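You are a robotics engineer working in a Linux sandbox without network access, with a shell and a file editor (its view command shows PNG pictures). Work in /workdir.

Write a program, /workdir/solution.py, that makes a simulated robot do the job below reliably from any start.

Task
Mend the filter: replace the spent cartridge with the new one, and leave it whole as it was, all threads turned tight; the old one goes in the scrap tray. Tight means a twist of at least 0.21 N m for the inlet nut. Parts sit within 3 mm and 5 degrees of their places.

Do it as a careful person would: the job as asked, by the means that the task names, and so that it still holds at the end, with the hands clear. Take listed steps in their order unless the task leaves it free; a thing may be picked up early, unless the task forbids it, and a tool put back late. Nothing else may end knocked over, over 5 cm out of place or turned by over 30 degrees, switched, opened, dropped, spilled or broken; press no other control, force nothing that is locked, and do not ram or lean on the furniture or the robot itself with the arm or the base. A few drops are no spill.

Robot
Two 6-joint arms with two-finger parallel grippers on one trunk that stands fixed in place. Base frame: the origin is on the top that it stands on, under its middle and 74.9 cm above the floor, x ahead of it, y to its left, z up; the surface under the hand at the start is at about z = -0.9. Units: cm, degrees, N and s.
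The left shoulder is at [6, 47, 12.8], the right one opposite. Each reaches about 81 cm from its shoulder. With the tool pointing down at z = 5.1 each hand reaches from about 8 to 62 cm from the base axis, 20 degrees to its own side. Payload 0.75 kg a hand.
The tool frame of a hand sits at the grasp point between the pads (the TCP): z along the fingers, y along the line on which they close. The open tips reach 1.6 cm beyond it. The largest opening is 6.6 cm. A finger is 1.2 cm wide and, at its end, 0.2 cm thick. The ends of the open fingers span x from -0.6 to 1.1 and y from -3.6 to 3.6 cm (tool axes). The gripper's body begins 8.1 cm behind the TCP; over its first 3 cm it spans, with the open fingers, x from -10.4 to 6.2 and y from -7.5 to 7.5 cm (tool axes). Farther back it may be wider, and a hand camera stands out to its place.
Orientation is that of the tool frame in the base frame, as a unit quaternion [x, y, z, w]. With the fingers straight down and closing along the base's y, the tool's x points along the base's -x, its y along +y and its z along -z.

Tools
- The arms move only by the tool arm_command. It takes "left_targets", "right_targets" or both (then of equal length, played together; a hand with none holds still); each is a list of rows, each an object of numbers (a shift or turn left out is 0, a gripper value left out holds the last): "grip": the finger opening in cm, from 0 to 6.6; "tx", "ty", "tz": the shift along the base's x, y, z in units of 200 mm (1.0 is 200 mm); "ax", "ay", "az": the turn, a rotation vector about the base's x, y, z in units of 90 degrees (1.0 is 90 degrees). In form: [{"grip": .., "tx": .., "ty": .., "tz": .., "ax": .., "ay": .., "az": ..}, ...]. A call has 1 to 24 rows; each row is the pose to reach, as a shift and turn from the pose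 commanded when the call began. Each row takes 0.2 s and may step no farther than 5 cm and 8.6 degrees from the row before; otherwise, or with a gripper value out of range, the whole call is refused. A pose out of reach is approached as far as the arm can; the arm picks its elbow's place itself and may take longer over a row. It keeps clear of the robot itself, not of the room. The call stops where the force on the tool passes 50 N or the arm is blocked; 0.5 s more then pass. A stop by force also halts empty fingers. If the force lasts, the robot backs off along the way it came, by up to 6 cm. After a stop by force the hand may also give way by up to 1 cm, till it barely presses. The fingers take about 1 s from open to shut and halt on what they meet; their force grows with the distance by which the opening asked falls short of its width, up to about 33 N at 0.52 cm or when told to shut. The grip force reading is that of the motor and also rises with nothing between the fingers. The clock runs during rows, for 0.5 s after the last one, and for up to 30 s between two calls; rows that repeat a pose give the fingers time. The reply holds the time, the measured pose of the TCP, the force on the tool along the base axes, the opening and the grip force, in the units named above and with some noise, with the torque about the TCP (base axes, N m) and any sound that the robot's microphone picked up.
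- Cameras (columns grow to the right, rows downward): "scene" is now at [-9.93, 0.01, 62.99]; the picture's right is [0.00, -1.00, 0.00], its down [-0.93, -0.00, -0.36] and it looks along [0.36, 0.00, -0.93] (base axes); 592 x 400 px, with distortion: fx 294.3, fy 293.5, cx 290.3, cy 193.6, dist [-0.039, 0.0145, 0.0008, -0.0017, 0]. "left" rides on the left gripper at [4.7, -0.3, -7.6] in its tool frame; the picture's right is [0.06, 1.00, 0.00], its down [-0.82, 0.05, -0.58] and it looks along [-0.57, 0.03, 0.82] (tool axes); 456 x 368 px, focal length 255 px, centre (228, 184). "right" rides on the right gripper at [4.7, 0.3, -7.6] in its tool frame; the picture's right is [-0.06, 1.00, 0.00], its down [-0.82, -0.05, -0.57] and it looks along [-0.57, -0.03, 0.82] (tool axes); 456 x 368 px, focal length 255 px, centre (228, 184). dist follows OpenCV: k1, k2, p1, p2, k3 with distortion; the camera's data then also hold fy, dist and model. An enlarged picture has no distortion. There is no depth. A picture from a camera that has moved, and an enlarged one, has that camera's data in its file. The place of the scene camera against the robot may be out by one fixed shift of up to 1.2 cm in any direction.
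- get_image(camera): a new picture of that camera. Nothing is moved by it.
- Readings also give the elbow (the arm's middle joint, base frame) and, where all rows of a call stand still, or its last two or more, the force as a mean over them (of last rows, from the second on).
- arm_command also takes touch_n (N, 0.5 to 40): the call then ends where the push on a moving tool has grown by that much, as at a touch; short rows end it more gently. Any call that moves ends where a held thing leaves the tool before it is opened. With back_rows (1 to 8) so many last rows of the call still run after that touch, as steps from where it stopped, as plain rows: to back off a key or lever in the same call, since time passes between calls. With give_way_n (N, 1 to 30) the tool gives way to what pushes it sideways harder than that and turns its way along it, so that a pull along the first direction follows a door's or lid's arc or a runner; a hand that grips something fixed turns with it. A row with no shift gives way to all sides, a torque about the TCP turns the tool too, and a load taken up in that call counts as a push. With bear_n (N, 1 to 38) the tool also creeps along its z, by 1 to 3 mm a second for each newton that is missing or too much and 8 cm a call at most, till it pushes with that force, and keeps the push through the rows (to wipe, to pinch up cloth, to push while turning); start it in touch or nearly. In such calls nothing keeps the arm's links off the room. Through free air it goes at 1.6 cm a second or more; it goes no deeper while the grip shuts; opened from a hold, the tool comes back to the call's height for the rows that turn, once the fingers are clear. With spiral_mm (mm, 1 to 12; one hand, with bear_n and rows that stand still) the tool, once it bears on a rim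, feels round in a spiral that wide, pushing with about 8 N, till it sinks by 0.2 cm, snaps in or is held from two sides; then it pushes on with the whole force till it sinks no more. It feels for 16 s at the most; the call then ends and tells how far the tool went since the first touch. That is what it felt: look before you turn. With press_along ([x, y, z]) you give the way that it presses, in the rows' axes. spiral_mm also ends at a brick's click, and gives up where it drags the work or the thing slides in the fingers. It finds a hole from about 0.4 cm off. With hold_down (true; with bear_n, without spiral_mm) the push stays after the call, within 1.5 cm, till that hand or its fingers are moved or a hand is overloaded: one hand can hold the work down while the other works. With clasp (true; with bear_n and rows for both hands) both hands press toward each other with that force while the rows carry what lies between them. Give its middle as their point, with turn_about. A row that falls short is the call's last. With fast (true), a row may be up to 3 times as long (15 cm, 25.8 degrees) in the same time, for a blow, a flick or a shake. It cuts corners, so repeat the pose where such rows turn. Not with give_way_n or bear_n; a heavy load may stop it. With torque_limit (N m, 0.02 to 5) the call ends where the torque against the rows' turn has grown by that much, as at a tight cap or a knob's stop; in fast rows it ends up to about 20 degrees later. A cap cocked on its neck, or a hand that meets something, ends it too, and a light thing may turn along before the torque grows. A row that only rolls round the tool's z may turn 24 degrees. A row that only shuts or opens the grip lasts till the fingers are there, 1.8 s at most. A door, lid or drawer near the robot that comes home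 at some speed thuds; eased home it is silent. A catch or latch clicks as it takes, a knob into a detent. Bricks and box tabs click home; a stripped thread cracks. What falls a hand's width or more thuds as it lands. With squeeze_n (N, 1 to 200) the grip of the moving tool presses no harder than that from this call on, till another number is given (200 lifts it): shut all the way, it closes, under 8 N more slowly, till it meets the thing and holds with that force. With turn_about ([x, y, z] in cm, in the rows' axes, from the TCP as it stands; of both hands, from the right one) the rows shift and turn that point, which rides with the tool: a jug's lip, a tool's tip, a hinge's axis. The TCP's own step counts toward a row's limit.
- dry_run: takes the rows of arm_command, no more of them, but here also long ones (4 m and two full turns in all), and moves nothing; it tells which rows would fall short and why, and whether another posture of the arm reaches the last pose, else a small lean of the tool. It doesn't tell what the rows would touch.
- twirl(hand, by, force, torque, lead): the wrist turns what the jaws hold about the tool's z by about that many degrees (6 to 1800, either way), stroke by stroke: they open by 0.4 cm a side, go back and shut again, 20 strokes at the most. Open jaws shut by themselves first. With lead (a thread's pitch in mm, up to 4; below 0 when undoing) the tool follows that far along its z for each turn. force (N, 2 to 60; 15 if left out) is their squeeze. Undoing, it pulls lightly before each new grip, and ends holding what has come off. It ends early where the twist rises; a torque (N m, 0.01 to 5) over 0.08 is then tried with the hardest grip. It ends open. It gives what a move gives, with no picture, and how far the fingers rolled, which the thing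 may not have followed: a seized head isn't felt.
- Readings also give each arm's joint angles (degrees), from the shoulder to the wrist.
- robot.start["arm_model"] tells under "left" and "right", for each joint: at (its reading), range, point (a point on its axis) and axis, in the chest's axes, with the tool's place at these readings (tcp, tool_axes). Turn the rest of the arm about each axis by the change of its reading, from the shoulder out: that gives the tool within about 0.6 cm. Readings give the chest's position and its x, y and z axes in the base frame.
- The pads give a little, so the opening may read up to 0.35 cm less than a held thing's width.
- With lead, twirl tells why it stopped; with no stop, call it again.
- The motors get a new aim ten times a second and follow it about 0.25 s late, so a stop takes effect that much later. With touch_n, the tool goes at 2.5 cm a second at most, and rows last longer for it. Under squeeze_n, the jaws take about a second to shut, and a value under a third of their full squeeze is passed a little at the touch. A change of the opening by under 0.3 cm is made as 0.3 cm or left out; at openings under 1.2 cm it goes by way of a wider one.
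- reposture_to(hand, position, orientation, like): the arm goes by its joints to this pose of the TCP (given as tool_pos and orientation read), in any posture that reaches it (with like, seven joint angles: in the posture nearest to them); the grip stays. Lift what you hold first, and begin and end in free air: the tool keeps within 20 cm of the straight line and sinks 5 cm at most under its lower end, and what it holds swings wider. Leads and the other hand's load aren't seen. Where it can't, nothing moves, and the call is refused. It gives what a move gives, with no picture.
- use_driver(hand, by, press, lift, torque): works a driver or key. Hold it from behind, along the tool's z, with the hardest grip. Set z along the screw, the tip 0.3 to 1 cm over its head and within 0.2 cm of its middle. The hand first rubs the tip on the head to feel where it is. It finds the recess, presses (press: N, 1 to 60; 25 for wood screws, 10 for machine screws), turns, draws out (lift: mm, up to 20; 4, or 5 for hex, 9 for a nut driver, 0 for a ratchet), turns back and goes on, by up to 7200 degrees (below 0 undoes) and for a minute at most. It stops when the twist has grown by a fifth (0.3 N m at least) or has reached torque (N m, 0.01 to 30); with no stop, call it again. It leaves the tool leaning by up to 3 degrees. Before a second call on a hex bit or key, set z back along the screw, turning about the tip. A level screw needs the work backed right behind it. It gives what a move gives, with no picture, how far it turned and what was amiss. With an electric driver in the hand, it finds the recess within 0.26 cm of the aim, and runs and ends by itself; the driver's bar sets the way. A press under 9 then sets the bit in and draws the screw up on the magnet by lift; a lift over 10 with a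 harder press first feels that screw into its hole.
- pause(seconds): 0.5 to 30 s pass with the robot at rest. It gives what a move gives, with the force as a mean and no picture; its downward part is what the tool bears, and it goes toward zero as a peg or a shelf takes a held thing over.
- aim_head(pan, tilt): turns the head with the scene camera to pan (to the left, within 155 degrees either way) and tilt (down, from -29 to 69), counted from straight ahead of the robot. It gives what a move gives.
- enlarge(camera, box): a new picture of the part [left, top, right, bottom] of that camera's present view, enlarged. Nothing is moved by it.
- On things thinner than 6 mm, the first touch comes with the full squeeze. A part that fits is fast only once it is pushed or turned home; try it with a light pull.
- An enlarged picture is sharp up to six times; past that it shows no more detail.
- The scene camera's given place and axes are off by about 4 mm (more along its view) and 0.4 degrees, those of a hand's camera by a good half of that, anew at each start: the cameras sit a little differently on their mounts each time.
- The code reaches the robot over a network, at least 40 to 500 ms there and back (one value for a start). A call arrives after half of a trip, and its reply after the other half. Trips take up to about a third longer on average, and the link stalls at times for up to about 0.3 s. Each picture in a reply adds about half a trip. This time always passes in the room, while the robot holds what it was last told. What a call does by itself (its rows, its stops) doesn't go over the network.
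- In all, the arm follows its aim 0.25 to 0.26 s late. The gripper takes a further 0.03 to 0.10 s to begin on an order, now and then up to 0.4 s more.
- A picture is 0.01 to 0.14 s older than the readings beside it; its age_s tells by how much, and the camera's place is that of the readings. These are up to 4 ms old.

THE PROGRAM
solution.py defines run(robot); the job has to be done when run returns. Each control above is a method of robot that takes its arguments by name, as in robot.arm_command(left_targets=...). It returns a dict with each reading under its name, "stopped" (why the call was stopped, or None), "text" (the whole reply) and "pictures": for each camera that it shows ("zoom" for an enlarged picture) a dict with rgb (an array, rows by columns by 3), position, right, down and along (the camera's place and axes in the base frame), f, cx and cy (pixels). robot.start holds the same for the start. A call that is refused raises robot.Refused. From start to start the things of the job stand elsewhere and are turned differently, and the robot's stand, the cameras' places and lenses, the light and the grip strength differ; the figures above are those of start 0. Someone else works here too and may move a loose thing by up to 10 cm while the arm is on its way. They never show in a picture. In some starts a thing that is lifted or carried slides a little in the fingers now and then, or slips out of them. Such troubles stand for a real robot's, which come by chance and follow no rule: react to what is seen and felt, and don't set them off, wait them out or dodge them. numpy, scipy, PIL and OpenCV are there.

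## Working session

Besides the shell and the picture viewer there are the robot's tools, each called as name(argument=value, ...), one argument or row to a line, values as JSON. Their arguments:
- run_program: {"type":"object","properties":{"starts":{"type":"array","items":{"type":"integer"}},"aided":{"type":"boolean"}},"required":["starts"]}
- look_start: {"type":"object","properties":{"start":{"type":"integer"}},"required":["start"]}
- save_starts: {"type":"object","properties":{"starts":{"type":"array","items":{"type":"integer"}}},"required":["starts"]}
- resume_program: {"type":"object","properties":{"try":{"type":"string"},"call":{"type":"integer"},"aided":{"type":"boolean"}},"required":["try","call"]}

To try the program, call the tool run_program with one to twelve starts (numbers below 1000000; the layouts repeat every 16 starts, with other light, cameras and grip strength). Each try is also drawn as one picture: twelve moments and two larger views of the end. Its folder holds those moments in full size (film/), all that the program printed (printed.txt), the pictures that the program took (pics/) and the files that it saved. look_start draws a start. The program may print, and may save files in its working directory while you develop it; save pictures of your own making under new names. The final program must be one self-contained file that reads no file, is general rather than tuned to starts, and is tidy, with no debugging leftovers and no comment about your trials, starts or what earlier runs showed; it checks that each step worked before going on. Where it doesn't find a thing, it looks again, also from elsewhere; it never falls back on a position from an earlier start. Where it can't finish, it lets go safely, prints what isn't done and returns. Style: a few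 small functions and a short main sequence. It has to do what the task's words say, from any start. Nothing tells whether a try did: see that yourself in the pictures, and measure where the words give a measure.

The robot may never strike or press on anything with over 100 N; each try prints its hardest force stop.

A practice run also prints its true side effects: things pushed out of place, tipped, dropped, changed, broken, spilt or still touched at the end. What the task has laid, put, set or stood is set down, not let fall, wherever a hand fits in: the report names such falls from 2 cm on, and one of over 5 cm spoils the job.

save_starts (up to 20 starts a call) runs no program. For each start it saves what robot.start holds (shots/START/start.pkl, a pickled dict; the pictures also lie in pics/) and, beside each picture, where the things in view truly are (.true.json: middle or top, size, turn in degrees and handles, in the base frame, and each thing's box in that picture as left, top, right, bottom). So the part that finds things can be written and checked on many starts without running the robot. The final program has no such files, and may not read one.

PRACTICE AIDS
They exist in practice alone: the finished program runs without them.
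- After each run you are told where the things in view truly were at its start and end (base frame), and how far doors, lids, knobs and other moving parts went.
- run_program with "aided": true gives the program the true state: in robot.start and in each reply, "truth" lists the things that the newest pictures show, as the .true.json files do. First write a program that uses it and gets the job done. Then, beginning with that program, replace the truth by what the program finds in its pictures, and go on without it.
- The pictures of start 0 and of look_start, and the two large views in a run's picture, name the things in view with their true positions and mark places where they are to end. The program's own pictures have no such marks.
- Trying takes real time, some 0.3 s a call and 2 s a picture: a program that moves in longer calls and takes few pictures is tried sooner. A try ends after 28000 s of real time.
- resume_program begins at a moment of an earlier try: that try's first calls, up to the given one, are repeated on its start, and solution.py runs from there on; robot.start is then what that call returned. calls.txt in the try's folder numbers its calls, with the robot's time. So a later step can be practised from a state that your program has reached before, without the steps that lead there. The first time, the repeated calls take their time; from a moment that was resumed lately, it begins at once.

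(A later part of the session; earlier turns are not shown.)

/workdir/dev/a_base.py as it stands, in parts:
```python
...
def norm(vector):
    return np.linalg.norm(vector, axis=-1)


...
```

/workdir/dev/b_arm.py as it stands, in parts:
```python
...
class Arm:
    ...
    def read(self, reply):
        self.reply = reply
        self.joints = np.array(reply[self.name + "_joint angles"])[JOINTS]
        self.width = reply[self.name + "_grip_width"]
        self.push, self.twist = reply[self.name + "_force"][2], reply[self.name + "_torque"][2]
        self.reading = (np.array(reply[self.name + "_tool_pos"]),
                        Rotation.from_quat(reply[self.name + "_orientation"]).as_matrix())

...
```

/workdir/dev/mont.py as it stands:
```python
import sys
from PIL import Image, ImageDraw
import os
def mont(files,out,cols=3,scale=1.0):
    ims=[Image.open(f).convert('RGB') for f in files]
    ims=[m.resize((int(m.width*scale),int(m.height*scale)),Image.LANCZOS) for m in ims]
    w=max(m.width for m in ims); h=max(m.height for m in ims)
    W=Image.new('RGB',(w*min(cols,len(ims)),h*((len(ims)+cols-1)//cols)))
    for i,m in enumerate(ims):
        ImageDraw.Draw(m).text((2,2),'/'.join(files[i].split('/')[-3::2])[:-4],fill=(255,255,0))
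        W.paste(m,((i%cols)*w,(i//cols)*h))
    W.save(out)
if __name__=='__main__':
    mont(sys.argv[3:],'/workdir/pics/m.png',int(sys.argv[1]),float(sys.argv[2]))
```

```bash
cd /workdir; P=runs/075_start6010/pics; python3 dev/mont.py 3 0.9 $P/223_zoom.png $P/227_zoom.png $P/231_zoom.png $P/248_zoom.png $P/256_zoom.png $P/257_zoom.png $P/261_zoom.png $P/269_zoom.png $P/281_zoom.png
```

```text
(no output)
```

View /workdir/pics/m.png

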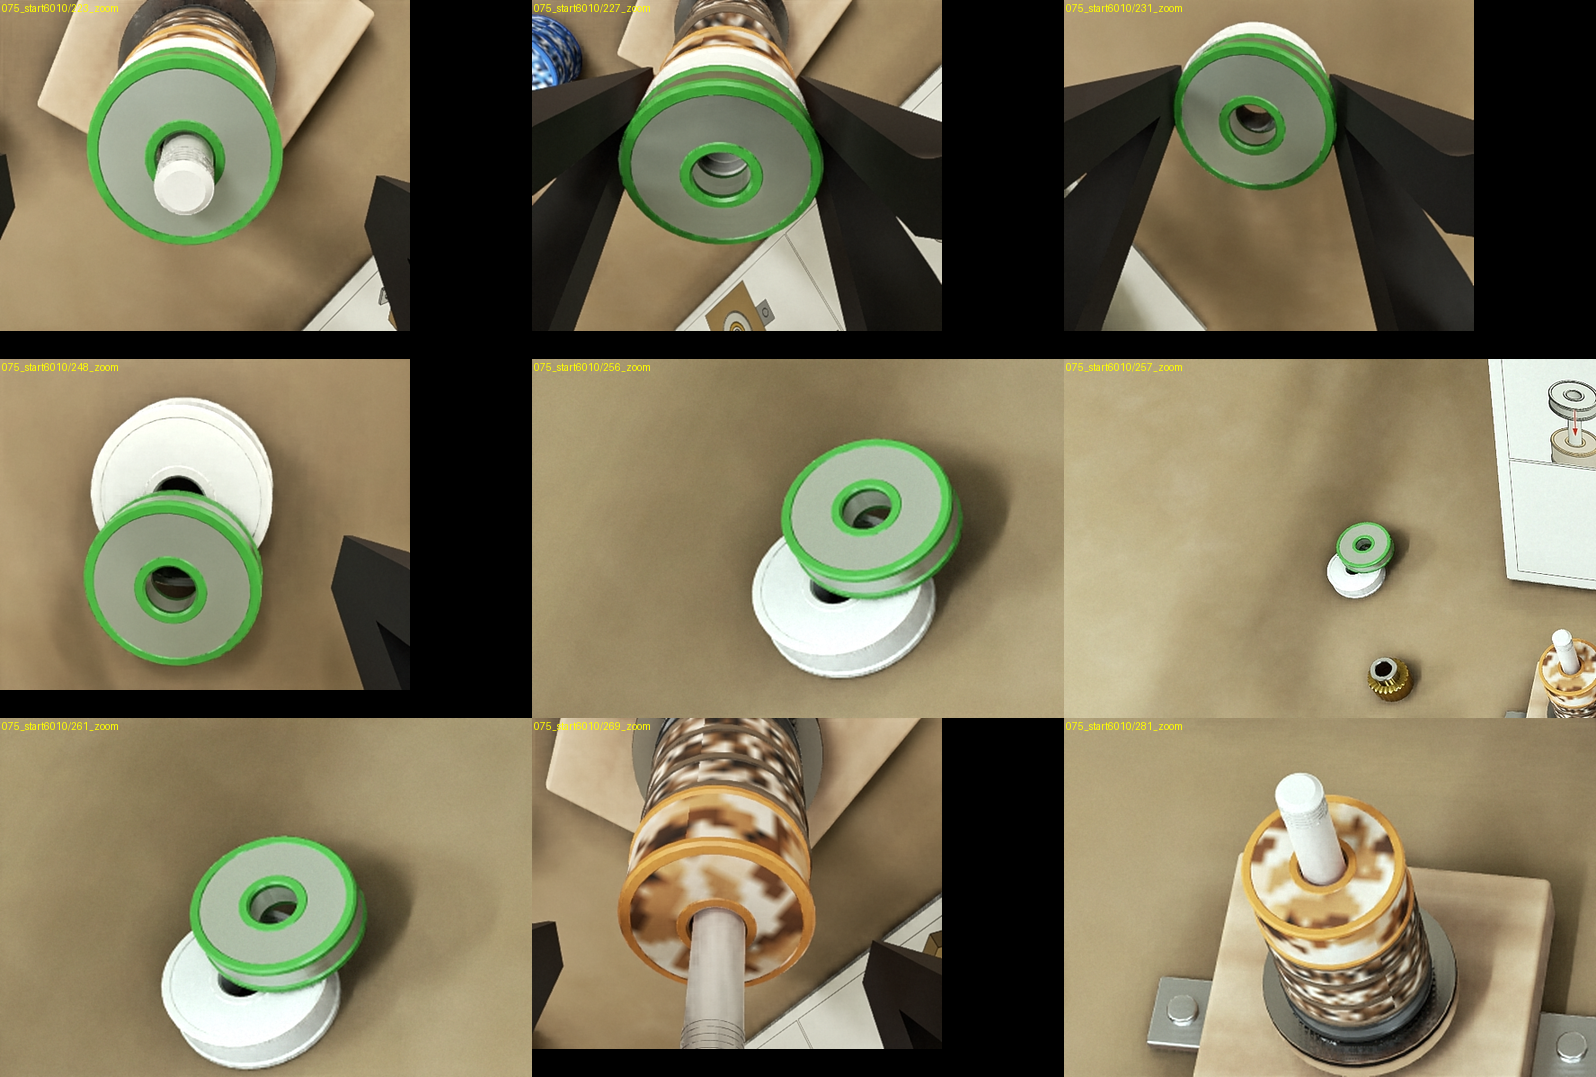

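```bash
cd /workdir; for f in a_base b_arm c_pic d_rim e_scene f_room g_job; do cmp dev/$f.py dev/keep4/$f.py; done; sh dev/build.sh; wc -l solution.py; grep -n "note(" dev/g_job.py dev/b_arm.py dev/f_room.py | cut -c1-170; cat dev/x_split.py | cut -c1-200 | head -40; cat dev/x_drop.py | cut -c1-200 | head -50; cat dev/slips.py | cut -c1-200 | head -30
```

```text
1395 solution.py
dev/g_job.py:70:            note("spot", part.name, reach, top, top - guess, quality)
dev/g_job.py:88:            note("LOCATED", part.name, part.top)
dev/g_job.py:117:        note("chart", scale, self.shift, room.table, room.tray and room.tray[0])
dev/g_job.py:142:        note("views", free.sum(), np.sort(gap)[-100])
dev/g_job.py:157:            note("view", top - values[12:15], quality)
dev/g_job.py:185:            note("calibrate", arm.name, values, "\n   ", norm(misses(values)[:3 * len(seen)].reshape(-1, 3)))
dev/g_job.py:200:        note("look", part.name, top, top - part.top, quality)
dev/g_job.py:213:        note("in hand", part.name, (now - top) @ R, np.degrees((axis_now - axis) @ R), quality, rim_scores(picture, edge_field(picture), part.rims[-1:], 
dev/g_job.py:239:        note("sweep", free[0], free[-1], short, long)
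dev/g_job.py:246:        note("grasp", part.name, arm.where() - arm.pose, arm.width, 2 * part.radius)
dev/g_job.py:314:        note("down", part.name, arm.where() - pose)
dev/g_job.py:346:            note("low", arm.push, arm.height() - arm.pose[2], norm((arm.where() - arm.pose)[:2]))
dev/g_job.py:349:            note("thread", part.name, arm.where() - pose, arm.held_top()[2] - deep)
dev/g_job.py:375:        note("seated", part.name, part.top - part.seat)
dev/g_job.py:393:            note("fallen", part.name, place, top, axis, quality)
dev/g_job.py:439:        note("plan turn", part.name, cost, np.isfinite([option[0] for option in options]).sum(), arm.name, pick, put, width)
dev/g_job.py:454:        note("stood", arm.where() - put)
dev/g_job.py:489:            note("NOT ENGAGED", tries)
dev/g_job.py:506:                note("wind", arm.pose[3], arm.push, arm.twist)
dev/g_job.py:513:                note("tight", np.array(twists))
dev/g_job.py:537:        note("plan", part.name, np.array([option[0] for option in options]), best[1].name, *best[2:])
dev/g_job.py:617:                note("MISSED", miss)
dev/b_arm.py:171:            note("low", *felt[-1], norm((self.where() - self.pose)[:2]))
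dev/b_arm.py:187:            note("low", self.push, self.height() - height)
dev/f_room.py:136:        note("route", path[0, 1, :3] - start[:3], path[0, 2, :3] - goal[:3], ends, straight.min(), gaps(path).min())

# experiment: the pile loses its cup. mode by the start's light: 0 stays on the rod, 1 stays on the table (seen at the lift), 2 on the table (seen at the rod)
_close=Job.close_on; _lih=Job.look_in_hand
def close_on(self,arm,part,axis=UP):
    if not hasattr(self,'mode'):
        self.mode=0; self.done=False; self.skip=0; print('mode',self.mode)
    if part is self.pile and not self.done and self.room.on_rod(part.top)==(self.mode==0):
        self.done=True
        place,R=arm.frame(); held=(part.top-place)@R, axis@R; pose=arm.pose
        arm.move(pose+2.6*RISE,pose+1.95*RISE); arm.settle(0.15); arm.grip(0); arm.held=held
        self.skip=self.mode!=1; note('HACK',self.mode)
        return
    _close(self,arm,part,axis)
def look_in_hand(self,arm):
    if getattr(self,'skip',0):
        self.skip=0; return 0
    return _lih(self,arm)
Job.close_on=close_on; Job.look_in_hand=look_in_hand

# experiment: carried parts leave the fingers at random
_ga=Spy.__getattr__
def _ga2(s,name):
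    g=_ga(s,name)
    if name!='arm_command': return g
    def h(**kw):
        job=JOB[0]
        if not hasattr(job,'chaos'):
            job.chaos=np.random.default_rng(int(s.start['pictures']['scene']['rgb'].sum())); job.drops=0
        key=[k for k in kw if 'targets' in k][0]; rows=kw[key]
        arm=[a for a in job.arms if key.startswith(a.name)][0]
        if arm.load and arm.load is not job.pile and len(rows)>5 and job.drops<3 and job.chaos.random()<0.009*len(rows):
            k=int(job.chaos.integers(1,len(rows)-1)); job.drops+=1
            rows=[dict(r) for r in rows[:k+3]]; rows[k]['grip']=min(6.6,arm.width+0.7)
            r=g(**{key:rows}); r=g(**{key:[{'grip':0.0}]})
            note('DROP',arm.load.name,r[arm.name+'_tool_pos']); print('drop',arm.load.name,end='; ')
            return dict(r,stopped='the held thing left')
        return g(**kw)
    return h
Spy.__getattr__=_ga2
import pickle,os,re,sys
n=0
for run in sorted(os.listdir('../runs')):
    if run[:3]<(sys.argv[1] if len(sys.argv)>1 else '025') or not os.path.exists(f'../runs/{run}/log.pkl'): continue
    start,log=pickle.load(open(f'../runs/{run}/log.pkl','rb')); n+=1
    notes=open(f'../runs/{run}/notes.txt').read().split('\n')
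    for i,(name,kw,r) in enumerate(log):
        if r.get('stopped') and 'held thing' in r['stopped']:
            g=[l for l in notes if ' grasp ' in l and int(l[1:l.index(']')])<=i+1][-1]
            part=g.split(' grasp ')[1].split(' [')[0]
            key={'inlet nut':'nut','pile of rings':'bead','rings':'bead'}.get(part,part)
            seq=[(k+1,t['centre'],t['tilt']) for k,(_,_,q) in enumerate(log) for t in q.get('truth',[]) if key in t['name']]
            b=[s for s in seq if s[0]<=i]; a=[s for s in seq if s[0]>i+3]
            print(run,i+1,part,'before',b[-1] if b else None,'after',a[0] if a else None)
print(n,'runs')
```

run_program(
  starts=[6010],
  aided=true,
)

```text
start 6010: the program ran to its end; ended at 1426 s after 672 calls; force stops 0; side effects: none; picture: runs/076_start6010/film.png
truly, at the start (base frame, cm): new cartridge middle [11.0, 4.1, 1.1], turned 127.0 degrees; filter housing middle [20.3, 10.6, 7.7], turned -96.0 degrees; inlet nut middle [20.3, 10.6, 13.4], turned 51.0 degrees; scrap top [7.6, -17.1, -0.2], turned 76.0 degrees; leaflet middle [39.9, -4.1, 12.5], turned -98.0 degrees; scrap tray middle [7.6, -17.1, 1.1], turned 76.0 degrees
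truly, at the end (base frame, cm): filter housing middle [20.2, 10.5, 7.7], turned -81.0 degrees; inlet nut middle [20.3, 10.6, 13.3], turned -34.0 degrees; spent cartridge middle [7.6, -16.6, 1.5], turned -68.0 degrees; scrap top [7.6, -17.1, -0.2], turned 76.0 degrees
The filter is mended.
```

```bash
cd /workdir; cp dev/final_v4.py solution.py; grep -v "\] low\|\] view\|\] wind\|\] route" runs/076_start6010/notes.txt | awk '/plan pile/{p=1} p' | cut -c1-190 | head -120
```

```text
[195] plan pile of rings [2.4] left [20.04 10.6   9.64  0.    0.    0.  ] [34.   30.    1.36  0.    0.    0.  ] True
[197] look pile of rings [20.03 10.58 11.48] [-0.01 -0.03  0.04] 1.31
[199] grasp pile of rings [ 0.02 -0.02 -0.12 -0.17 -0.17  0.11] 4.07 4.19
[201] in hand pile of rings [ 0.08 -0.   -0.15] [1.15 0.02 0.01] 1.37 [1.17] 4.07
[204] in hand pile of rings [-0.03  0.03 -0.01] [-0.31 -0.05 -0.01] 1.43 [1.18] 4.07
[211] down pile of rings [ 0.22 -0.06  0.03  0.25  0.75  0.02]
[215] look pile of rings [34.21 29.92  3.12] [ 0.01 -0.03 -0.06] 1.54
[219] spot inlet nut 1.20 [24.95 26.24  0.25] [ 0.76  0.46 -1.54] 1.23
[220] spot housing 1.20 [14.37 25.97  7.69] [ 0.3   0.02 -0.45] 1.22
[221] spot pile of rings 1.20 [35.09 30.56  1.52] [ 0.89  0.64 -1.6 ] 1.43
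[222] spot new cartridge 1.20 [11.52  4.36  1.38] [ 0.5   0.1  -1.43] 1.44
[222] plan spent cartridge [ 7.51  5.12 12.93  5.3 ] left [20.04 10.6   6.65  0.   24.    0.  ] [  7.66 -16.69   2.31   0.    24.     0.  ] True
[224] look spent cartridge [20.03 10.58  7.62] [-0.01 -0.02  0.07] 0.74
[226] grasp spent cartridge [-0.05  0.14 -0.23 -0.26 -0.11 -0.36] 4.03 4.19
[230] in hand spent cartridge [-0.14 -0.09 -0.11] [ 0.02  0.25 -0.01] 0.91 [1.31] 4.03
[241] MISSED the spent cartridge did not come to stand where it should
[247] spot inlet nut 1.20 [24.98 26.26  0.19] [ 0.79  0.49 -1.6 ] 1.23
[248] spot housing 1.20 [14.39 25.99  7.65] [ 0.32  0.05 -0.5 ] 1.23
[249] spot pile of rings 1.20 [35.07 30.55  1.55] [ 0.87  0.63 -1.57] 1.43
[250] spot new cartridge 1.20 [11.52  4.36  1.36] [ 0.5   0.1  -1.44] 1.44
[253] in hand spent cartridge [-0.01 -0.03 -0.01] [ 0.67  0.41 -0.29] 0.93 [1.21] 4.01
[259] down spent cartridge [ 0.03  0.06  0.07 -0.05 -0.16 -0.2 ]
[263] look spent cartridge [20.01 -3.85  2.81] [-0.01  0.1  -0.07] 1.08
[267] spot spent cartridge 1.20 [20.97 -3.59  1.28] [ 0.96  0.26 -1.53] 1.12
[267] plan spent cartridge [7.5  5.12 7.57 0.05] right [ 20.01  -3.85   1.91 -15.     0.     0.  ] [  7.66 -16.7    2.31   0.     0.     0.  ] True
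[296] calibrate right [ 0.55  0.18 -0.47  0.58 -0.77 -2.64  0.24  0.02  0.06 -0.04 -0.02 -0.05 20.17 -3.74  2.84  0.99] 
    [1.1  0.55 0.51 0.84 1.54 0.76 0.57 0.41 0.94 2.09 0.72 0.74]
[298] look spent cartridge [20.18 -3.69  2.78] [ 0.02  0.05 -0.06] 1.25
[300] grasp spent cartridge [-0.01 -0.11 -0.05  0.2   0.08  0.22] 4.03 4.19
[304] in hand spent cartridge [-0.05 -0.05 -0.05] [ 0.4   0.48 -0.  ] 1.27 [1.62] 4.03
[321] down spent cartridge [ 0.03  0.09 -0.04 -0.15  0.31 -0.05]
[325] look spent cartridge [  7.65 -16.62   3.17] [-0.04 -0.    0.  ] 1.35
[329] spot inlet nut 1.20 [24.97 26.25  0.21] [ 0.78  0.47 -1.58] 1.23
[330] spot housing 1.20 [14.5  26.13  7.35] [ 0.43  0.19 -0.79] 1.24
[331] spot pile of rings 1.20 [35.08 30.55  1.54] [ 0.87  0.63 -1.58] 1.43
[332] spot spent cartridge 1.20 [  8.29 -16.56   1.62] [ 0.64  0.06 -1.55] 1.26
[333] spot new cartridge 1.20 [11.51  4.36  1.38] [ 0.5   0.1  -1.42] 1.44
[333] plan new cartridge [ 9.46  1.97 10.19] left [ 11.02   4.26   1.91 -45.    12.     0.  ] [20.04 10.6   6.65  0.   12.    0.  ] True
[336] look new cartridge [10.7   4.14  2.79] [-0.32 -0.12 -0.02] 1.30
[339] grasp new cartridge [-0.   -0.05 -0.13 -0.09 -0.09 -0.03] 3.94 4.19
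[341] in hand new cartridge [ 0.04  0.05 -0.14] [ 0.95  0.27 -0.19] 1.08 [1.26] 3.94
[344] in hand new cartridge [-0.01 -0.02  0.09] [-0.5   0.01  0.1 ] 1.26 [1.46] 3.94
[388] thread new cartridge [ -0.05  -0.07 -10.49   0.18   0.53   0.  ] -1.16
[392] look new cartridge [20.05 10.53  7.57] [ 0.06 -0.01 -0.02] 1.02
[393] seated new cartridge [ 0.01 -0.07  0.02]
[397] spot inlet nut 1.20 [24.97 26.25  0.22] [ 0.78  0.47 -1.57] 1.24
[398] spot housing 1.20 [14.37 25.96  7.71] [ 0.29  0.02 -0.44] 1.22
[399] spot pile of rings 1.20 [35.07 30.55  1.55] [ 0.87  0.63 -1.57] 1.43
[400] spot spent cartridge 1.20 [  8.3  -16.57   1.59] [ 0.65  0.06 -1.59] 1.26
[400] plan pile of rings [7.44 0.02] left [34.21 29.92  1.32  0.    0.    0.  ] [20.04 10.6   9.64  0.    0.    0.  ] True
[402] look pile of rings [34.23 29.92  3.15] [0.02 0.   0.03] 1.51
[405] grasp pile of rings [ 0.06  0.07  0.01  0.11  0.06 -0.1 ] 4.07 4.19
[407] in hand pile of rings [ 0.09  0.   -0.05] [ 0.91 -0.26  0.01] 1.45 [1.37] 4.07
[410] in hand pile of rings [-0.04 -0.   -0.03] [-0.07 -0.05 -0.  ] 1.38 [1.06] 4.07
[440] thread pile of rings [-0.09 -0.04 -6.85 -0.34  0.23  0.17] -1.06
[444] look pile of rings [19.99 10.57 11.49] [ 0.04 -0.01 -0.08] 1.29
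[445] seated pile of rings [-0.04 -0.04  0.06]
[449] spot inlet nut 1.20 [24.96 26.25  0.23] [ 0.77  0.47 -1.55] 1.23
[450] spot housing 1.20 [14.37 25.97  7.69] [ 0.3   0.03 -0.46] 1.21
[451] spot spent cartridge 1.20 [  8.3  -16.57   1.58] [ 0.65  0.05 -1.6 ] 1.26
[451] plan housing [6.83 0.  ] left [14.07 25.94  6.44  0.    0.    0.  ] [20.04 10.6  10.38  0.    0.    0.  ] True
[453] look housing [14.06 25.95  8.13] [-0.01  0.   -0.02] 1.46
[455] grasp housing [-0.01  0.06 -0.06 -0.25  0.3  -0.12] 4.88 5.05
[457] in hand housing [ 0.21  0.02 -0.27] [0.63 0.03 0.  ] 1.21 [1.75] 4.88
[460] in hand housing [-0.13 -0.01  0.12] [-0.08 -0.21 -0.  ] 1.14 [1.28] 4.88
[498] thread housing [-0.06  0.05 -9.57 -0.13  0.47  0.19] -0.34
[502] look housing [20.03 10.56 12.03] [ 0.05 -0.11 -0.17] 0.97
[502] seated housing [-0.   -0.04 -0.05]
[506] spot inlet nut 1.20 [25.   26.27  0.16] [ 0.81  0.5  -1.62] 1.23
[507] spot spent cartridge 1.20 [  8.29 -16.56   1.62] [ 0.63  0.07 -1.55] 1.26
[507] plan inlet nut [6.77 0.02] left [24.19 25.78  1.34  0.    0.    0.  ] [20.04 10.6  14.13  0.    0.    0.  ] True
[509] look inlet nut [24.19 25.79  1.79] [-0.    0.01 -0.  ] 1.38
[511] grasp inlet nut [-0.08 -0.04 -0.11 -0.12 -0.15  0.01] 2.75 2.99
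[513] in hand inlet nut [-0.02 -0.12 -0.21] [-0.1  -0.02  0.  ] 1.18 [1.18] 2.75
[514] sweep -150.00 150.00 12.63 11.45
[517] in hand inlet nut [-0.02  0.02  0.04] [0.59 0.67 0.  ] 1.11 [0.98] 2.75
[529] thread inlet nut [-0.01 -0.02 -1.44  0.18 -0.05 -0.03] -0.84
[536] look inlet nut [20.03 10.59 15.47] [ 0.02  0.   -0.04] 1.18
[538] grasp inlet nut [-0.03 -0.02 -0.17  0.19  0.09  0.4 ] 2.79 2.99
[546] look inlet nut [20.   10.58 15.38] [-0.05  0.03  0.06] 1.15
[549] grasp inlet nut [-0.03  0.02 -0.03  0.09 -0.08  0.25] 2.77 2.99
[557] look inlet nut [20.03 10.58 15.24] [-0.01  0.03  0.14] 1.18
[562] grasp inlet nut [-0.02  0.02 -0.06 -0.26 -0.02 -0.01] 2.77 2.99
[570] look inlet nut [20.02 10.59 15.13] [-0.04  0.04  0.15] 1.22
[578] grasp inlet nut [-0.02 -0.01 -0.08 -0.01 -0.09  0.08] 2.75 2.99
[586] look inlet nut [20.02 10.6  15.02] [-0.01  0.07  0.13] 1.22
[592] grasp inlet nut [-0.03 -0.02 -0.08 -0.32 -0.27 -0.07] 2.75 2.99
[600] look inlet nut [20.04 10.6  14.9 ] [0.   0.04 0.12] 1.15
[604] grasp inlet nut [-0.02 -0.01  0.05 -0.02 -0.27 -0.07] 2.75 2.99
[612] look inlet nut [20.04 10.61 14.76] [-0.03  0.04  0.06] 1.15
[616] grasp inlet nut [-0.02 -0.07 -0.02  0.1  -0.17  0.16] 2.75 2.99
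[624] look inlet nut [20.02 10.61 14.67] [-0.03  0.03  0.17] 1.15
[634] grasp inlet nut [ 0.    0.03 -0.16 -0.24  0.04 -0.27] 2.75 2.99
[642] look inlet nut [20.03 10.59 14.54] [-0.01  0.05  0.11] 1.17
[647] grasp inlet nut [-0.03 -0.03 -0.06 -0.08 -0.17  0.16] 2.75 2.99
[649] STOPPED stopped in row 11 (left hand): the torque grew by the amount asked; the commanded pose is now the measured one
[653] look inlet nut [20.04 10.59 14.54] [0.1  0.04 0.15] 1.13
[657] grasp inlet nut [-0.04  0.04  0.04  0.13 -0.07  0.4 ] 2.83 2.99
[663] tight [0.2  0.13 0.25 0.27 0.36 0.48]
[667] look inlet nut [20.03 10.6  14.53] [0.05 0.13 0.1 ] 1.29
[667] seated inlet nut [-0.01  0.   -0.05]
[672] spot spent cartridge 1.20 [  8.29 -16.56   1.63] [ 0.63  0.06 -1.55] 1.26
[672] cpu 29.06
```

```bash
cd /workdir; cat > solution.py <<'EOF'
def run(robot):
    s = robot.start
    print({k: s[k] for k in ("time", "left_tool_pos", "left_orientation", "left_force", "left_grip_width", "left_gripper_force", "stopped")})
    r = robot.get_image(camera="left")
    for t in r.get("truth", []):
        if any(k in t["name"] for k in ("cup", "pad", "inlet screen")):
            print(t["name"], t.get("centre"), t.get("size"), t.get("tilt"))
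EOF
```

```text
(no output)
```

resume_program(
  try="075_start6010",
  call=191,
  aided=true,
)

```text
start 6010: the program ran to its end; ended at 425 s after 1 calls; force stops 0; side effects: sf beads is still touched; picture: runs/077_start6010/film.png
truly, at the start (base frame, cm): new cartridge middle [11.0, 4.1, 1.1], turned 127.0 degrees; filter housing middle [20.3, 10.6, 7.7], turned -96.0 degrees; inlet nut middle [20.3, 10.6, 13.4], turned 51.0 degrees; scrap top [7.6, -17.1, -0.2], turned 76.0 degrees; leaflet middle [39.9, -4.1, 12.5], turned -98.0 degrees; scrap tray middle [7.6, -17.1, 1.1], turned 76.0 degrees
truly, at the end (base frame, cm): outlet screen middle [20.2, 10.6, 3.7], turned -96.0 degrees; new cartridge middle [11.0, 4.1, 1.1], turned 127.0 degrees; mineral bead cup middle [20.3, 10.6, 8.6], turned -96.0 degrees; sediment pad middle [20.2, 10.6, 10.1], turned -96.0 degrees; inlet screen middle [20.2, 10.6, 11.1], turned -96.0 degrees; filter housing middle [14.3, 25.7, 3.8], turned -95.0 degrees; inlet nut middle [24.5, 25.7, 0.5], turned 149.0 degrees; spent cartridge middle [20.2, 10.6, 5.9], turned -96.0 degrees; scrap top [7.6, -17.1, -0.2], turned 76.0 degrees; leaflet middle [39.9, -4.1, 12.5], turned -98.0 degrees; scrap tray middle [7.6, -17.1, 1.1], turned 76.0 degrees
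{'time': 424.1, 'left_tool_pos': [19.99, 10.51, 9.67], 'left_orientation': [0.543, 0.84, -0.01, -0.002], 'left_force': [1.3, -2.3, 10.9], 'left_grip_width': 4.07, 'left_gripper_force': 32.3, 'stopped': None}
mineral bead cup [20.3, 10.6, 8.6] [4.2, 4.2, 1.9] 0
sediment pad [20.2, 10.6, 10.1] [4.2, 4.2, 1.1] 0
inlet screen [20.2, 10.6, 11.1] [4.2, 4.2, 0.9] 0
```

resume_program(
  try="075_start6010",
  call=192,
  aided=true,
)

```text
start 6010: the program ran to its end; ended at 428 s after 1 calls; force stops 0; side effects: sf beads is still touched; picture: runs/078_start6010/film.png
truly, at the start (base frame, cm): new cartridge middle [11.0, 4.1, 1.1], turned 127.0 degrees; filter housing middle [20.3, 10.6, 7.7], turned -96.0 degrees; inlet nut middle [20.3, 10.6, 13.4], turned 51.0 degrees; scrap top [7.6, -17.1, -0.2], turned 76.0 degrees; leaflet middle [39.9, -4.1, 12.5], turned -98.0 degrees; scrap tray middle [7.6, -17.1, 1.1], turned 76.0 degrees
truly, at the end (base frame, cm): outlet screen middle [20.2, 10.6, 3.7], turned -96.0 degrees; new cartridge middle [11.0, 4.1, 1.1], turned 127.0 degrees; mineral bead cup middle [20.3, 10.5, 11.2], turned -96.0 degrees; sediment pad middle [20.3, 10.5, 12.7], turned -96.0 degrees; inlet screen middle [20.3, 10.5, 13.7], turned -96.0 degrees; filter housing middle [14.3, 25.7, 3.8], turned -95.0 degrees; inlet nut middle [24.5, 25.7, 0.5], turned 149.0 degrees; spent cartridge middle [20.2, 10.6, 5.9], turned -96.0 degrees; scrap top [7.6, -17.1, -0.2], turned 76.0 degrees; leaflet middle [39.9, -4.1, 12.5], turned -98.0 degrees; scrap tray middle [7.6, -17.1, 1.1], turned 76.0 degrees
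{'time': 426.7, 'left_tool_pos': [19.99, 10.44, 12.27], 'left_orientation': [0.542, 0.841, -0.006, -0.004], 'left_force': [0.8, 1.2, -7.0], 'left_grip_width': 4.07, 'left_gripper_force': 32.7, 'stopped': None}
mineral bead cup [20.3, 10.5, 11.2] [4.2, 4.2, 1.9] 1
sediment pad [20.3, 10.5, 12.7] [4.2, 4.2, 1.1] 1
inlet screen [20.3, 10.5, 13.7] [4.2, 4.2, 0.9] 1
```

resume_program(
  try="075_start6010",
  call=194,
  aided=true,
)

```text
start 6010: the program ran to its end; ended at 431 s after 1 calls; force stops 0; side effects: sf beads is still touched; picture: runs/079_start6010/film.png
truly, at the start (base frame, cm): new cartridge middle [11.0, 4.1, 1.1], turned 127.0 degrees; filter housing middle [20.3, 10.6, 7.7], turned -96.0 degrees; inlet nut middle [20.3, 10.6, 13.4], turned 51.0 degrees; scrap top [7.6, -17.1, -0.2], turned 76.0 degrees; leaflet middle [39.9, -4.1, 12.5], turned -98.0 degrees; scrap tray middle [7.6, -17.1, 1.1], turned 76.0 degrees
truly, at the end (base frame, cm): outlet screen middle [20.2, 10.6, 3.7], turned -96.0 degrees; new cartridge middle [11.0, 4.1, 1.1], turned 127.0 degrees; mineral bead cup middle [20.2, 10.4, 16.6], turned -96.0 degrees; sediment pad middle [20.2, 10.4, 18.1], turned -96.0 degrees; inlet screen middle [20.2, 10.5, 19.1], turned -96.0 degrees; filter housing middle [14.3, 25.7, 3.8], turned -95.0 degrees; inlet nut middle [24.5, 25.7, 0.5], turned 149.0 degrees; spent cartridge middle [20.2, 10.6, 5.9], turned -96.0 degrees; scrap top [7.6, -17.1, -0.2], turned 76.0 degrees; leaflet middle [39.9, -4.1, 12.5], turned -98.0 degrees; scrap tray middle [7.6, -17.1, 1.1], turned 76.0 degrees
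{'time': 430.4, 'left_tool_pos': [19.94, 10.37, 17.68], 'left_orientation': [0.545, 0.839, -0.011, 0.0], 'left_force': [0.1, -0.5, -6.3], 'left_grip_width': 4.07, 'left_gripper_force': 32.7, 'stopped': None}
mineral bead cup [20.2, 10.4, 16.6] [4.2, 4.2, 1.9] 0
sediment pad [20.2, 10.4, 18.1] [4.2, 4.2, 1.1] 0
inlet screen [20.2, 10.5, 19.1] [4.2, 4.2, 0.9] 0
```

resume_program(
  try="075_start6010",
  call=197,
  aided=true,
)

```text
start 6010: the program ran to its end; ended at 440 s after 1 calls; force stops 0; side effects: sf beads is still touched; picture: runs/080_start6010/film.png
truly, at the start (base frame, cm): new cartridge middle [11.0, 4.1, 1.1], turned 127.0 degrees; filter housing middle [20.3, 10.6, 7.7], turned -96.0 degrees; inlet nut middle [20.3, 10.6, 13.4], turned 51.0 degrees; scrap top [7.6, -17.1, -0.2], turned 76.0 degrees; leaflet middle [39.9, -4.1, 12.5], turned -98.0 degrees; scrap tray middle [7.6, -17.1, 1.1], turned 76.0 degrees
truly, at the end (base frame, cm): outlet screen middle [20.2, 10.6, 3.7], turned -96.0 degrees; new cartridge middle [11.0, 4.1, 1.1], turned 127.0 degrees; mineral bead cup middle [34.3, 29.7, 3.0], turned -58.0 degrees; sediment pad middle [34.5, 29.9, 4.5], turned -58.0 degrees; inlet screen middle [34.6, 30.1, 5.5], turned -58.0 degrees; filter housing middle [14.3, 25.7, 3.8], turned -95.0 degrees; inlet nut middle [24.5, 25.7, 0.5], turned 149.0 degrees; spent cartridge middle [20.2, 10.6, 5.9], turned -96.0 degrees; scrap top [7.6, -17.1, -0.2], turned 76.0 degrees; leaflet middle [39.9, -4.1, 12.5], turned -98.0 degrees
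{'time': 438.9, 'left_tool_pos': [34.35, 29.76, 4.12], 'left_orientation': [0.238, 0.967, -0.088, -0.027], 'left_force': [0.5, -0.3, 3.3], 'left_grip_width': 4.07, 'left_gripper_force': 32.7, 'stopped': None}
mineral bead cup [34.3, 29.7, 3.0] [4.2, 4.2, 1.9] 10
sediment pad [34.5, 29.9, 4.5] [4.2, 4.2, 1.1] 10
inlet screen [34.6, 30.1, 5.5] [4.2, 4.2, 0.9] 10
```

resume_program(
  try="075_start6010",
  call=208,
  aided=true,
)

```text
start 6010: the program ran to its end; ended at 458 s after 1 calls; force stops 0; side effects: sf beads is still touched; picture: runs/081_start6010/film.png
truly, at the start (base frame, cm): new cartridge middle [11.0, 4.1, 1.1], turned 127.0 degrees; filter housing middle [20.3, 10.6, 7.7], turned -96.0 degrees; inlet nut middle [20.3, 10.6, 13.4], turned 51.0 degrees; scrap top [7.6, -17.1, -0.2], turned 76.0 degrees; leaflet middle [39.9, -4.1, 12.5], turned -98.0 degrees; scrap tray middle [7.6, -17.1, 1.1], turned 76.0 degrees
truly, at the end (base frame, cm): outlet screen middle [20.2, 10.6, 3.7], turned -96.0 degrees; new cartridge middle [11.0, 4.1, 1.1], turned 127.0 degrees; mineral bead cup middle [34.5, 29.7, 0.6], turned -58.0 degrees; sediment pad middle [34.7, 30.0, 2.0], turned -58.0 degrees; inlet screen middle [34.7, 30.1, 3.0], turned -58.0 degrees; filter housing middle [14.3, 25.7, 3.8], turned -95.0 degrees; inlet nut middle [24.5, 25.7, 0.5], turned 149.0 degrees; spent cartridge middle [20.2, 10.6, 5.9], turned -96.0 degrees; scrap top [7.6, -17.1, -0.2], turned 76.0 degrees; leaflet middle [39.9, -4.1, 12.5], turned -98.0 degrees
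{'time': 456.8, 'left_tool_pos': [34.57, 29.8, 1.65], 'left_orientation': [0.236, 0.967, -0.09, -0.019], 'left_force': [2.0, -0.4, 12.9], 'left_grip_width': 4.07, 'left_gripper_force': 32.7, 'stopped': None}
mineral bead cup [34.5, 29.7, 0.6] [4.2, 4.2, 1.9] 9
sediment pad [34.7, 30.0, 2.0] [4.2, 4.2, 1.1] 9
inlet screen [34.7, 30.1, 3.0] [4.2, 4.2, 0.9] 9
```

```bash
cd /workdir; cp dev/final_v4.py solution.py; cd dev; for r in ../runs/*/; do f=$r/notes.txt; [ -f $f ] || continue; if ! grep -q "DROP\|HACK" $f; then n=$(basename $r); grep -H "held thing\|slid in\|does not sit\|has lost\|too high" $f | sed "s#.*/notes.txt:#$n #" | grep -v STOPPED | cut -c1-130 | head -3; fi; done | awk '$1>="030"'; echo; for r in ../runs/*/; do f=$r/notes.txt; [ -f $f ] || continue; grep -q "DROP\|HACK\|resumed" $f || basename $r; done | awk '$1>="030"' | wc -l
```

```text
031_start60 [582] MISSED the new cartridge slid in the fingers
031_start76 [393] MISSED the new cartridge slid in the fingers
032_start80 [429] MISSED the left hand did not get there (stopped in row 7 (left hand): the held thing left the tool; the commande
036_start86 [118] MISSED the left hand did not get there (stopped in row 15 (left hand): the held thing left the tool; the command
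036_start93 [225] MISSED the right hand did not get there (stopped in row 4 (right hand): the held thing left the tool; the comman
036_start93 [305] MISSED the left hand did not get there (stopped in row 5 (left hand): the held thing left the tool; the commande
036_start95 [543] MISSED the left hand did not get there (stopped in row 5 (left hand): the held thing left the tool; the commande
039_start34 [136] MISSED the left hand did not get there (stopped in row 2 (left hand): the held thing left the tool; the commande
039_start95 [123] MISSED the left hand did not get there (stopped in row 5 (left hand): the held thing left the tool; the commande
039_start95 [143] MISSED the left hand did not get there (stopped in row 10 (left hand): the held thing left the tool; the command
039_start96 [176] MISSED the pile of rings slid in the fingers
040_start100 [183] MISSED the pile of rings slid in the fingers
040_start100 [205] MISSED the pile of rings slid in the fingers
040_start106 [421] MISSED the left hand did not get there (stopped in row 6 (left hand): the held thing left the tool; the command
040_start107 [296] MISSED the left hand did not get there (stopped in row 5 (left hand): the held thing left the tool; the command
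040_start108 [180] MISSED the left hand did not get there (stopped in row 8 (left hand): the held thing left the tool; the command
041_start137 [481] MISSED the left hand did not get there (stopped in row 7 (left hand): the held thing left the tool; the command
044_start151 [382] MISSED the pile of rings slid in the fingers
045_start166 [175] MISSED the pile of rings slid in the fingers
053_start175 [147] MISSED the left hand did not get there (stopped in row 10 (left hand): the held thing left the tool; the comman
054_start197 [400] MISSED the housing slid in the fingers
055_start207 [190] MISSED the pile of rings slid in the fingers
067_start311 [350] MISSED the pile of rings does not sit right in the fingers
067_start313 [420] MISSED the left hand did not get there (stopped in row 5 (left hand): the held thing left the tool; the command

165
```

```bash
cd /workdir/dev; python3 - <<'EOF'
import re,glob,numpy as np
rows=[]
for f in sorted(glob.glob('../runs/*/notes.txt')):
    run=f.split('/')[2]
    if run<'040': continue
    t=open(f).read()
    if 'DROP' in t or 'HACK' in t or 'resumed' in t: continue
    for m in re.finditer(r'\[(\d+)\] in hand ([a-z ]+) \[(.*?)\] \[(.*?)\] ([\d.-]+)',t):
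        d=np.array(m[3].split(),float); a=np.array(m[4].split(),float)
        rows.append((run,m[1],m[2],d,a,float(m[5])))
print(len(rows), len({r[0] for r in rows}))
for r in rows:
    if np.linalg.norm(r[3])>0.45 or np.linalg.norm(r[4])>5 or r[5]<0.5: print(*r)
EOF
```

```text
2179 137
040_start100 178 pile of rings [0.02 0.14 1.71] [-0.52 -2.39  0.05] 1.25
040_start100 201 pile of rings [0.05 0.11 1.7 ] [0.29 0.24 0.  ] 1.26
040_start101 163 pile of rings [-0.09 -0.03  0.96] [-3.74 -0.11  0.07] 1.33
040_start107 385 new cartridge [0.41 0.03 0.41] [ 7.31  2.57 -7.73] 0.41
041_start113 104 inlet nut [-0.14  0.01  0.4 ] [-5.02  0.99  0.24] 1.22
041_start121 449 housing [-0.21  0.04 -0.45] [-2.77  0.18  0.02] 0.79
041_start124 567 housing [-0.28  0.02 -0.39] [-3.22  0.95  0.11] 0.84
041_start124 613 housing [0.   0.03 0.51] [-0.56 -0.98  0.06] 0.8
041_start142 272 new cartridge [-0.29 -0.03 -0.54] [ 1.13  0.03 -0.23] 1.16
041_start142 450 housing [-0.42 -0.04 -0.29] [-1.68 -0.11  0.  ] 0.92
044_start146 494 housing [-0.99  0.13  0.34] [-8.65  0.52  0.94] 0.86
044_start149 381 housing [-0.21 -0.02  0.45] [-2.97  0.61  0.05] 1.33
044_start151 176 housing [-0.16  0.01  0.71] [-1.55  0.79  0.02] 1.44
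044_start151 362 pile of rings [-0.1  -0.08  1.06] [  0.37 -13.42   1.56] 1.39
045_start151 172 housing [-0.15 -0.02  0.84] [-1.75  0.31  0.01] 1.41
045_start160 411 housing [-0.27  0.05 -0.49] [-3.44  0.9   0.12] 0.94
045_start160 460 housing [-0.    0.02  0.54] [ 0.22 -2.54 -0.05] 0.74
045_start161 211 spent cartridge [-0.2  -0.14 -0.46] [ 1.02 -0.86 -0.2 ] 1.09
045_start163 241 spent cartridge [ 0.38 -0.08  2.25] [ 2.04  0.04 -0.41] 0.96
045_start163 525 inlet nut [0.25 0.05 0.15] [7.85 0.63 0.38] 1.1
045_start165 431 housing [-0.18  0.07 -0.53] [-3.36  0.38  0.12] 0.88
045_start166 166 pile of rings [-0.19 -0.01  1.1 ] [0.06 0.88 0.  ] 1.3
053_start170 192 housing [-0.15  0.03  0.77] [-2.38 -0.45  0.03] 1.44
053_start170 243 spent cartridge [ 1.03 -0.01  2.52] [-0.81 -0.12  0.37] 0.92
053_start171 162 housing [-0.38  0.02  0.43] [-1.4   0.88  0.02] 1.23
053_start175 162 housing [ 0.44  0.02 -0.98] [3.21 1.32 0.1 ] 1.02
053_start175 487 inlet nut [0.11 0.   0.01] [6.16 1.23 0.24] 1.04
053_start188 398 new cartridge [-0.33 -0.01 -0.39] [ 0.72  1.1  -0.3 ] 0.96
053_start188 556 housing [-0.28  0.04 -0.54] [-3.85  0.97  0.14] 0.92
053_start188 605 housing [-0.99  0.08  0.88] [-10.8    1.36   2.1 ] 0.8
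054_start194 242 spent cartridge [0.91 0.02 2.35] [ 1.12  0.12 -0.49] 0.92
054_start194 345 pile of rings [ 0.03 -0.06  1.88] [ 0.53 -8.43  0.62] 1.3
054_start194 408 pile of rings [ 0.08 -0.05 -0.41] [ 5.9   7.   -0.31] 1.3
054_start194 434 pile of rings [0.03 0.08 0.63] [1.73 0.89 0.19] 1.36
054_start195 473 housing [-0.31 -0.01 -0.52] [-2.15  0.39  0.06] 0.91
054_start195 565 housing [-1.77  0.12  1.93] [-7.15  1.61  1.63] 0.72
054_start196 164 housing [-0.09  0.11  1.11] [-0.19  1.64  0.02] 1.08
054_start196 477 inlet nut [0.25 0.01 0.15] [6.92 1.93 0.24] 1.09
054_start197 395 housing [ 0.06 -0.07  2.07] [ 0.47 -0.67  0.  ] 1.35
054_start198 226 spent cartridge [ 0.75 -0.05  1.95] [ 1.6   0.1  -0.68] 0.98
055_start204 373 new cartridge [-0.08  0.11 -0.45] [ 0.07  0.55 -0.02] 0.94
055_start205 411 housing [-0.13 -0.01  0.7 ] [-1.26  0.19  0.01] 1.16
055_start207 183 pile of rings [-0.15  0.04  0.73] [-1.    4.47  0.18] 1.3
055_start212 462 housing [-0.96  0.04  0.39] [-6.04  0.35  0.58] 0.73
055_start213 138 housing [-0.1  -0.01  0.46] [-0.56  0.02  0.01] 1.38
055_start215 469 housing [-0.2   0.08 -0.5 ] [-3.17  0.86  0.06] 0.9
055_start215 491 housing [-0.72  0.06  0.82] [-6.83  1.11  0.74] 0.89
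060_start249 485 inlet nut [-0.17 -0.01  0.29] [-5.34  0.53  0.18] 1.14
060_start256 422 housing [-0.18  0.03 -0.51] [-3.57  0.42  0.12] 0.93
060_start256 471 housing [0.06 0.03 0.47] [ 0.2  -1.59 -0.04] 0.87
060_start258 176 pile of rings [-0.03 -0.02  0.52] [-0.86  0.12 -0.  ] 1.52
060_start3006 438 housing [-0.17  0.   -0.45] [-3.38 -0.    0.08] 0.88
066_start300 437 new cartridge [-0.33  0.02 -0.4 ] [-0.13  0.71  0.07] 1.04
067_start309 468 inlet nut [0.18 0.07 0.08] [5.27 2.76 0.17] 1.1
067_start313 652 housing [-0.6   0.76 -0.69] [-0.25 -3.5  -0.19] 1.26
068_start313 183 housing [-0.15  0.04  0.75] [-1.93  1.06  0.03] 1.36
071_start324 382 housing [ 0.1  -0.01  0.83] [ 0.34 -0.24 -0.  ] 1.19
```

```bash
cd /workdir/dev; cat fits.py | cut -c1-220; cat lib0.py | cut -c1-200 | head -30; cat ed.py; cat sum.sh brief.sh | cut -c1-250; python3 slips.py 030 2>/dev/null | grep -v "^04[6-9]\|^05[0-26-9]\|^06[1-59]\|^070" | cut -c1-150 | head -30; nproc
```

```text
"""python3 fits.py RUN [calls...] : overlays of the rim fits"""
from off import *
G=load_code('a_base','b_arm','c_pic','d_rim'); globals().update(G)
def getpic(run,F):
    for x in sorted(glob.glob(f'/workdir/runs/{run}/pics/*_zoom.json')):
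        j=json.load(open(x))
        if np.allclose(j['position'],F['given'],atol=.02) and abs(j['f']-F['f'])<.1 and abs(j['cx']-.5-F['c'][0])<.1 and abs(j['cy']-.5-F['c'][1])<.1 and np.allclose(j['position'],F['given'],atol=.006):
            j['rgb']=np.array(Image.open(x[:-5]+'.png').convert('RGB')); p=Picture(j); p.place,p.axes=F['place'],F['axes']; return p
def fits(run): return pickle.load(open(f'/workdir/runs/{run}/fits.pkl','rb'))
if __name__=='__main__':
    run=sys.argv[1]; calls=[int(a) for a in sys.argv[2:]]; ims=[]
    for F in fits(run):
        if calls and F['call'] not in calls: continue
        p=getpic(run,F)
        if p is None: print('no pic',F['call']); continue
        ims.append(draw(G,p,F['rims'],F['out'][0],F['out'][1],1,txt=f"{F['call']} {F['out'][2]:.2f}"))
    sheet(ims,4)
import numpy as np, pickle, cv2
from scipy.spatial.transform import Rotation as Rot
np.set_printoptions(precision=2, suppress=True, linewidth=160)
LOG=[]
class Bot:
    def __init__(s, robot):
        s.r=robot; s.last=robot.start; s.n=0
    def call(s, name, **kw):
        r=getattr(s.r,name)(**kw); s.n+=1
        if 'left_tool_pos' in r: s.last=r
        LOG.append((s.n,name,kw,{k:(v if k!='pictures' else {c:{a:b for a,b in p.items() if a!='rgb'} for c,p in v.items()}) for k,v in r.items()}))
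        return r
    def pose(s,h):
        return np.array(s.last[h+'_tool_pos']), Rot.from_quat(s.last[h+'_orientation'])
    def rel(s,h,dp=(0,0,0),rv=(0,0,0),grip=None,step=4.0,ang=8.0,hold=0,**kw):
        dp=np.array(dp,float); rv=np.array(rv,float)
        n=max(1,int(np.ceil(max(np.linalg.norm(dp)/step,np.linalg.norm(rv)/ang))))
        k=int(np.ceil(n/(24-hold)))
        for j in range(k):
            m=int(np.ceil(n/k))
            rows=[]
            for i in list(range(1,m+1))+[m]*hold:
                f=i/m/k
                row=dict(zip(('tx','ty','tz','ax','ay','az'),map(float,[*(dp*f/20),*(rv*f/90)])))
                if grip is not None: row['grip']=grip
                rows.append(row)
            r=s.call('arm_command',**{h+'_targets':rows},**kw)
            if r['stopped']: print('   STOP',r['stopped']); break
        return r
    def goto(s,h,p,R=None,it=1,**kw):
class F:
    def __init__(s,n): s.n='/workdir/dev/'+n; s.s=open(s.n).read()
    def __enter__(s): return s
    def __call__(s,a,b):
        assert s.s.count(a)==1,(a,s.s.count(a)); s.s=s.s.replace(a,b)
    def __exit__(s,t,*a):
        if t is None: open(s.n,'w').write(s.s)
for d in /workdir/runs/$1_start*; do r=$(basename $d); echo "$r: $(sh /workdir/dev/nq.sh $r | grep -e MISSED -e STOPPED -e SOUND -e Traceback -e 'plan turn' -e ENGAGED | grep -v -e 'torque grew' -e 'MISSED.*held thing' | sed 's/; the commanded.*//; s
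# the notable lines of the runs of one batch
for d in /workdir/runs/$1_start*; do r=$(basename $d); echo "== $r"; sh /workdir/dev/nq.sh $r | grep -e MISSED -e STOPPED -e SOUND -e tight -e Traceback -e stood -e ENGAGED | grep -v -e "torque grew" -e "MISSED.*held thing" | sed 's/; the commanded.*
032_start80 429 inlet nut before (428, [-1.4, 22.1, 0.3], 0) after (432, [-0.9, 22.5, 0.3], 0)
036_start86 118 inlet nut before (117, [12.6, 12.6, 18.9], 0) after (121, [-63.6, 6.0, -73.1], 90)
036_start93 225 spent cartridge before (224, [13.2, 5.4, 8.5], 1) after (228, [13.2, 5.5, 6.0], 0)
036_start93 305 new cartridge before (304, [21.3, -4.9, 5.6], 0) after (308, [25.2, 0.5, 1.5], 90)
036_start95 543 housing before (515, [14.7, 10.3, 20.5], 1) after (564, [15.8, 31.9, 2.1], 90)
039_start34 136 inlet nut before (135, [5.8, 13.4, 15.3], 3) after (139, [-1.3, 27.7, 0.7], 0)
039_start95 123 inlet nut before (122, [15.0, 10.1, 15.2], 0) after (126, [14.9, 10.0, 14.5], 0)
039_start95 143 inlet nut before (142, [14.9, 10.0, 14.5], 0) after (146, [14.9, 10.0, 14.5], 0)
040_start106 421 inlet nut before (420, [8.4, 21.8, 0.5], 0) after (424, [8.4, 21.8, 0.5], 0)
040_start107 296 new cartridge before (295, [14.9, -9.2, 3.0], 1) after (299, [15.2, -7.9, 1.5], 90)
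040_start108 180 inlet nut before (179, [5.1, 9.0, 13.9], 0) after (183, [5.1, 9.0, 13.9], 0)
041_start137 481 inlet nut before (480, [2.3, 19.6, 0.3], 0) after (484, [2.3, 19.5, 0.3], 0)
053_start175 147 housing before (146, [14.9, 10.0, 10.5], 0) after (150, [14.9, 10.0, 9.2], 3)
067_start313 420 housing before (419, [-7.5, 13.7, 6.5], 0) after (423, [0.4, 10.5, 1.6], 90)
071_start323 1265 inlet nut before (1264, [14.4, 8.7, 14.2], 0) after (1268, [14.4, 8.7, 14.2], 0)
242 runs
2
```

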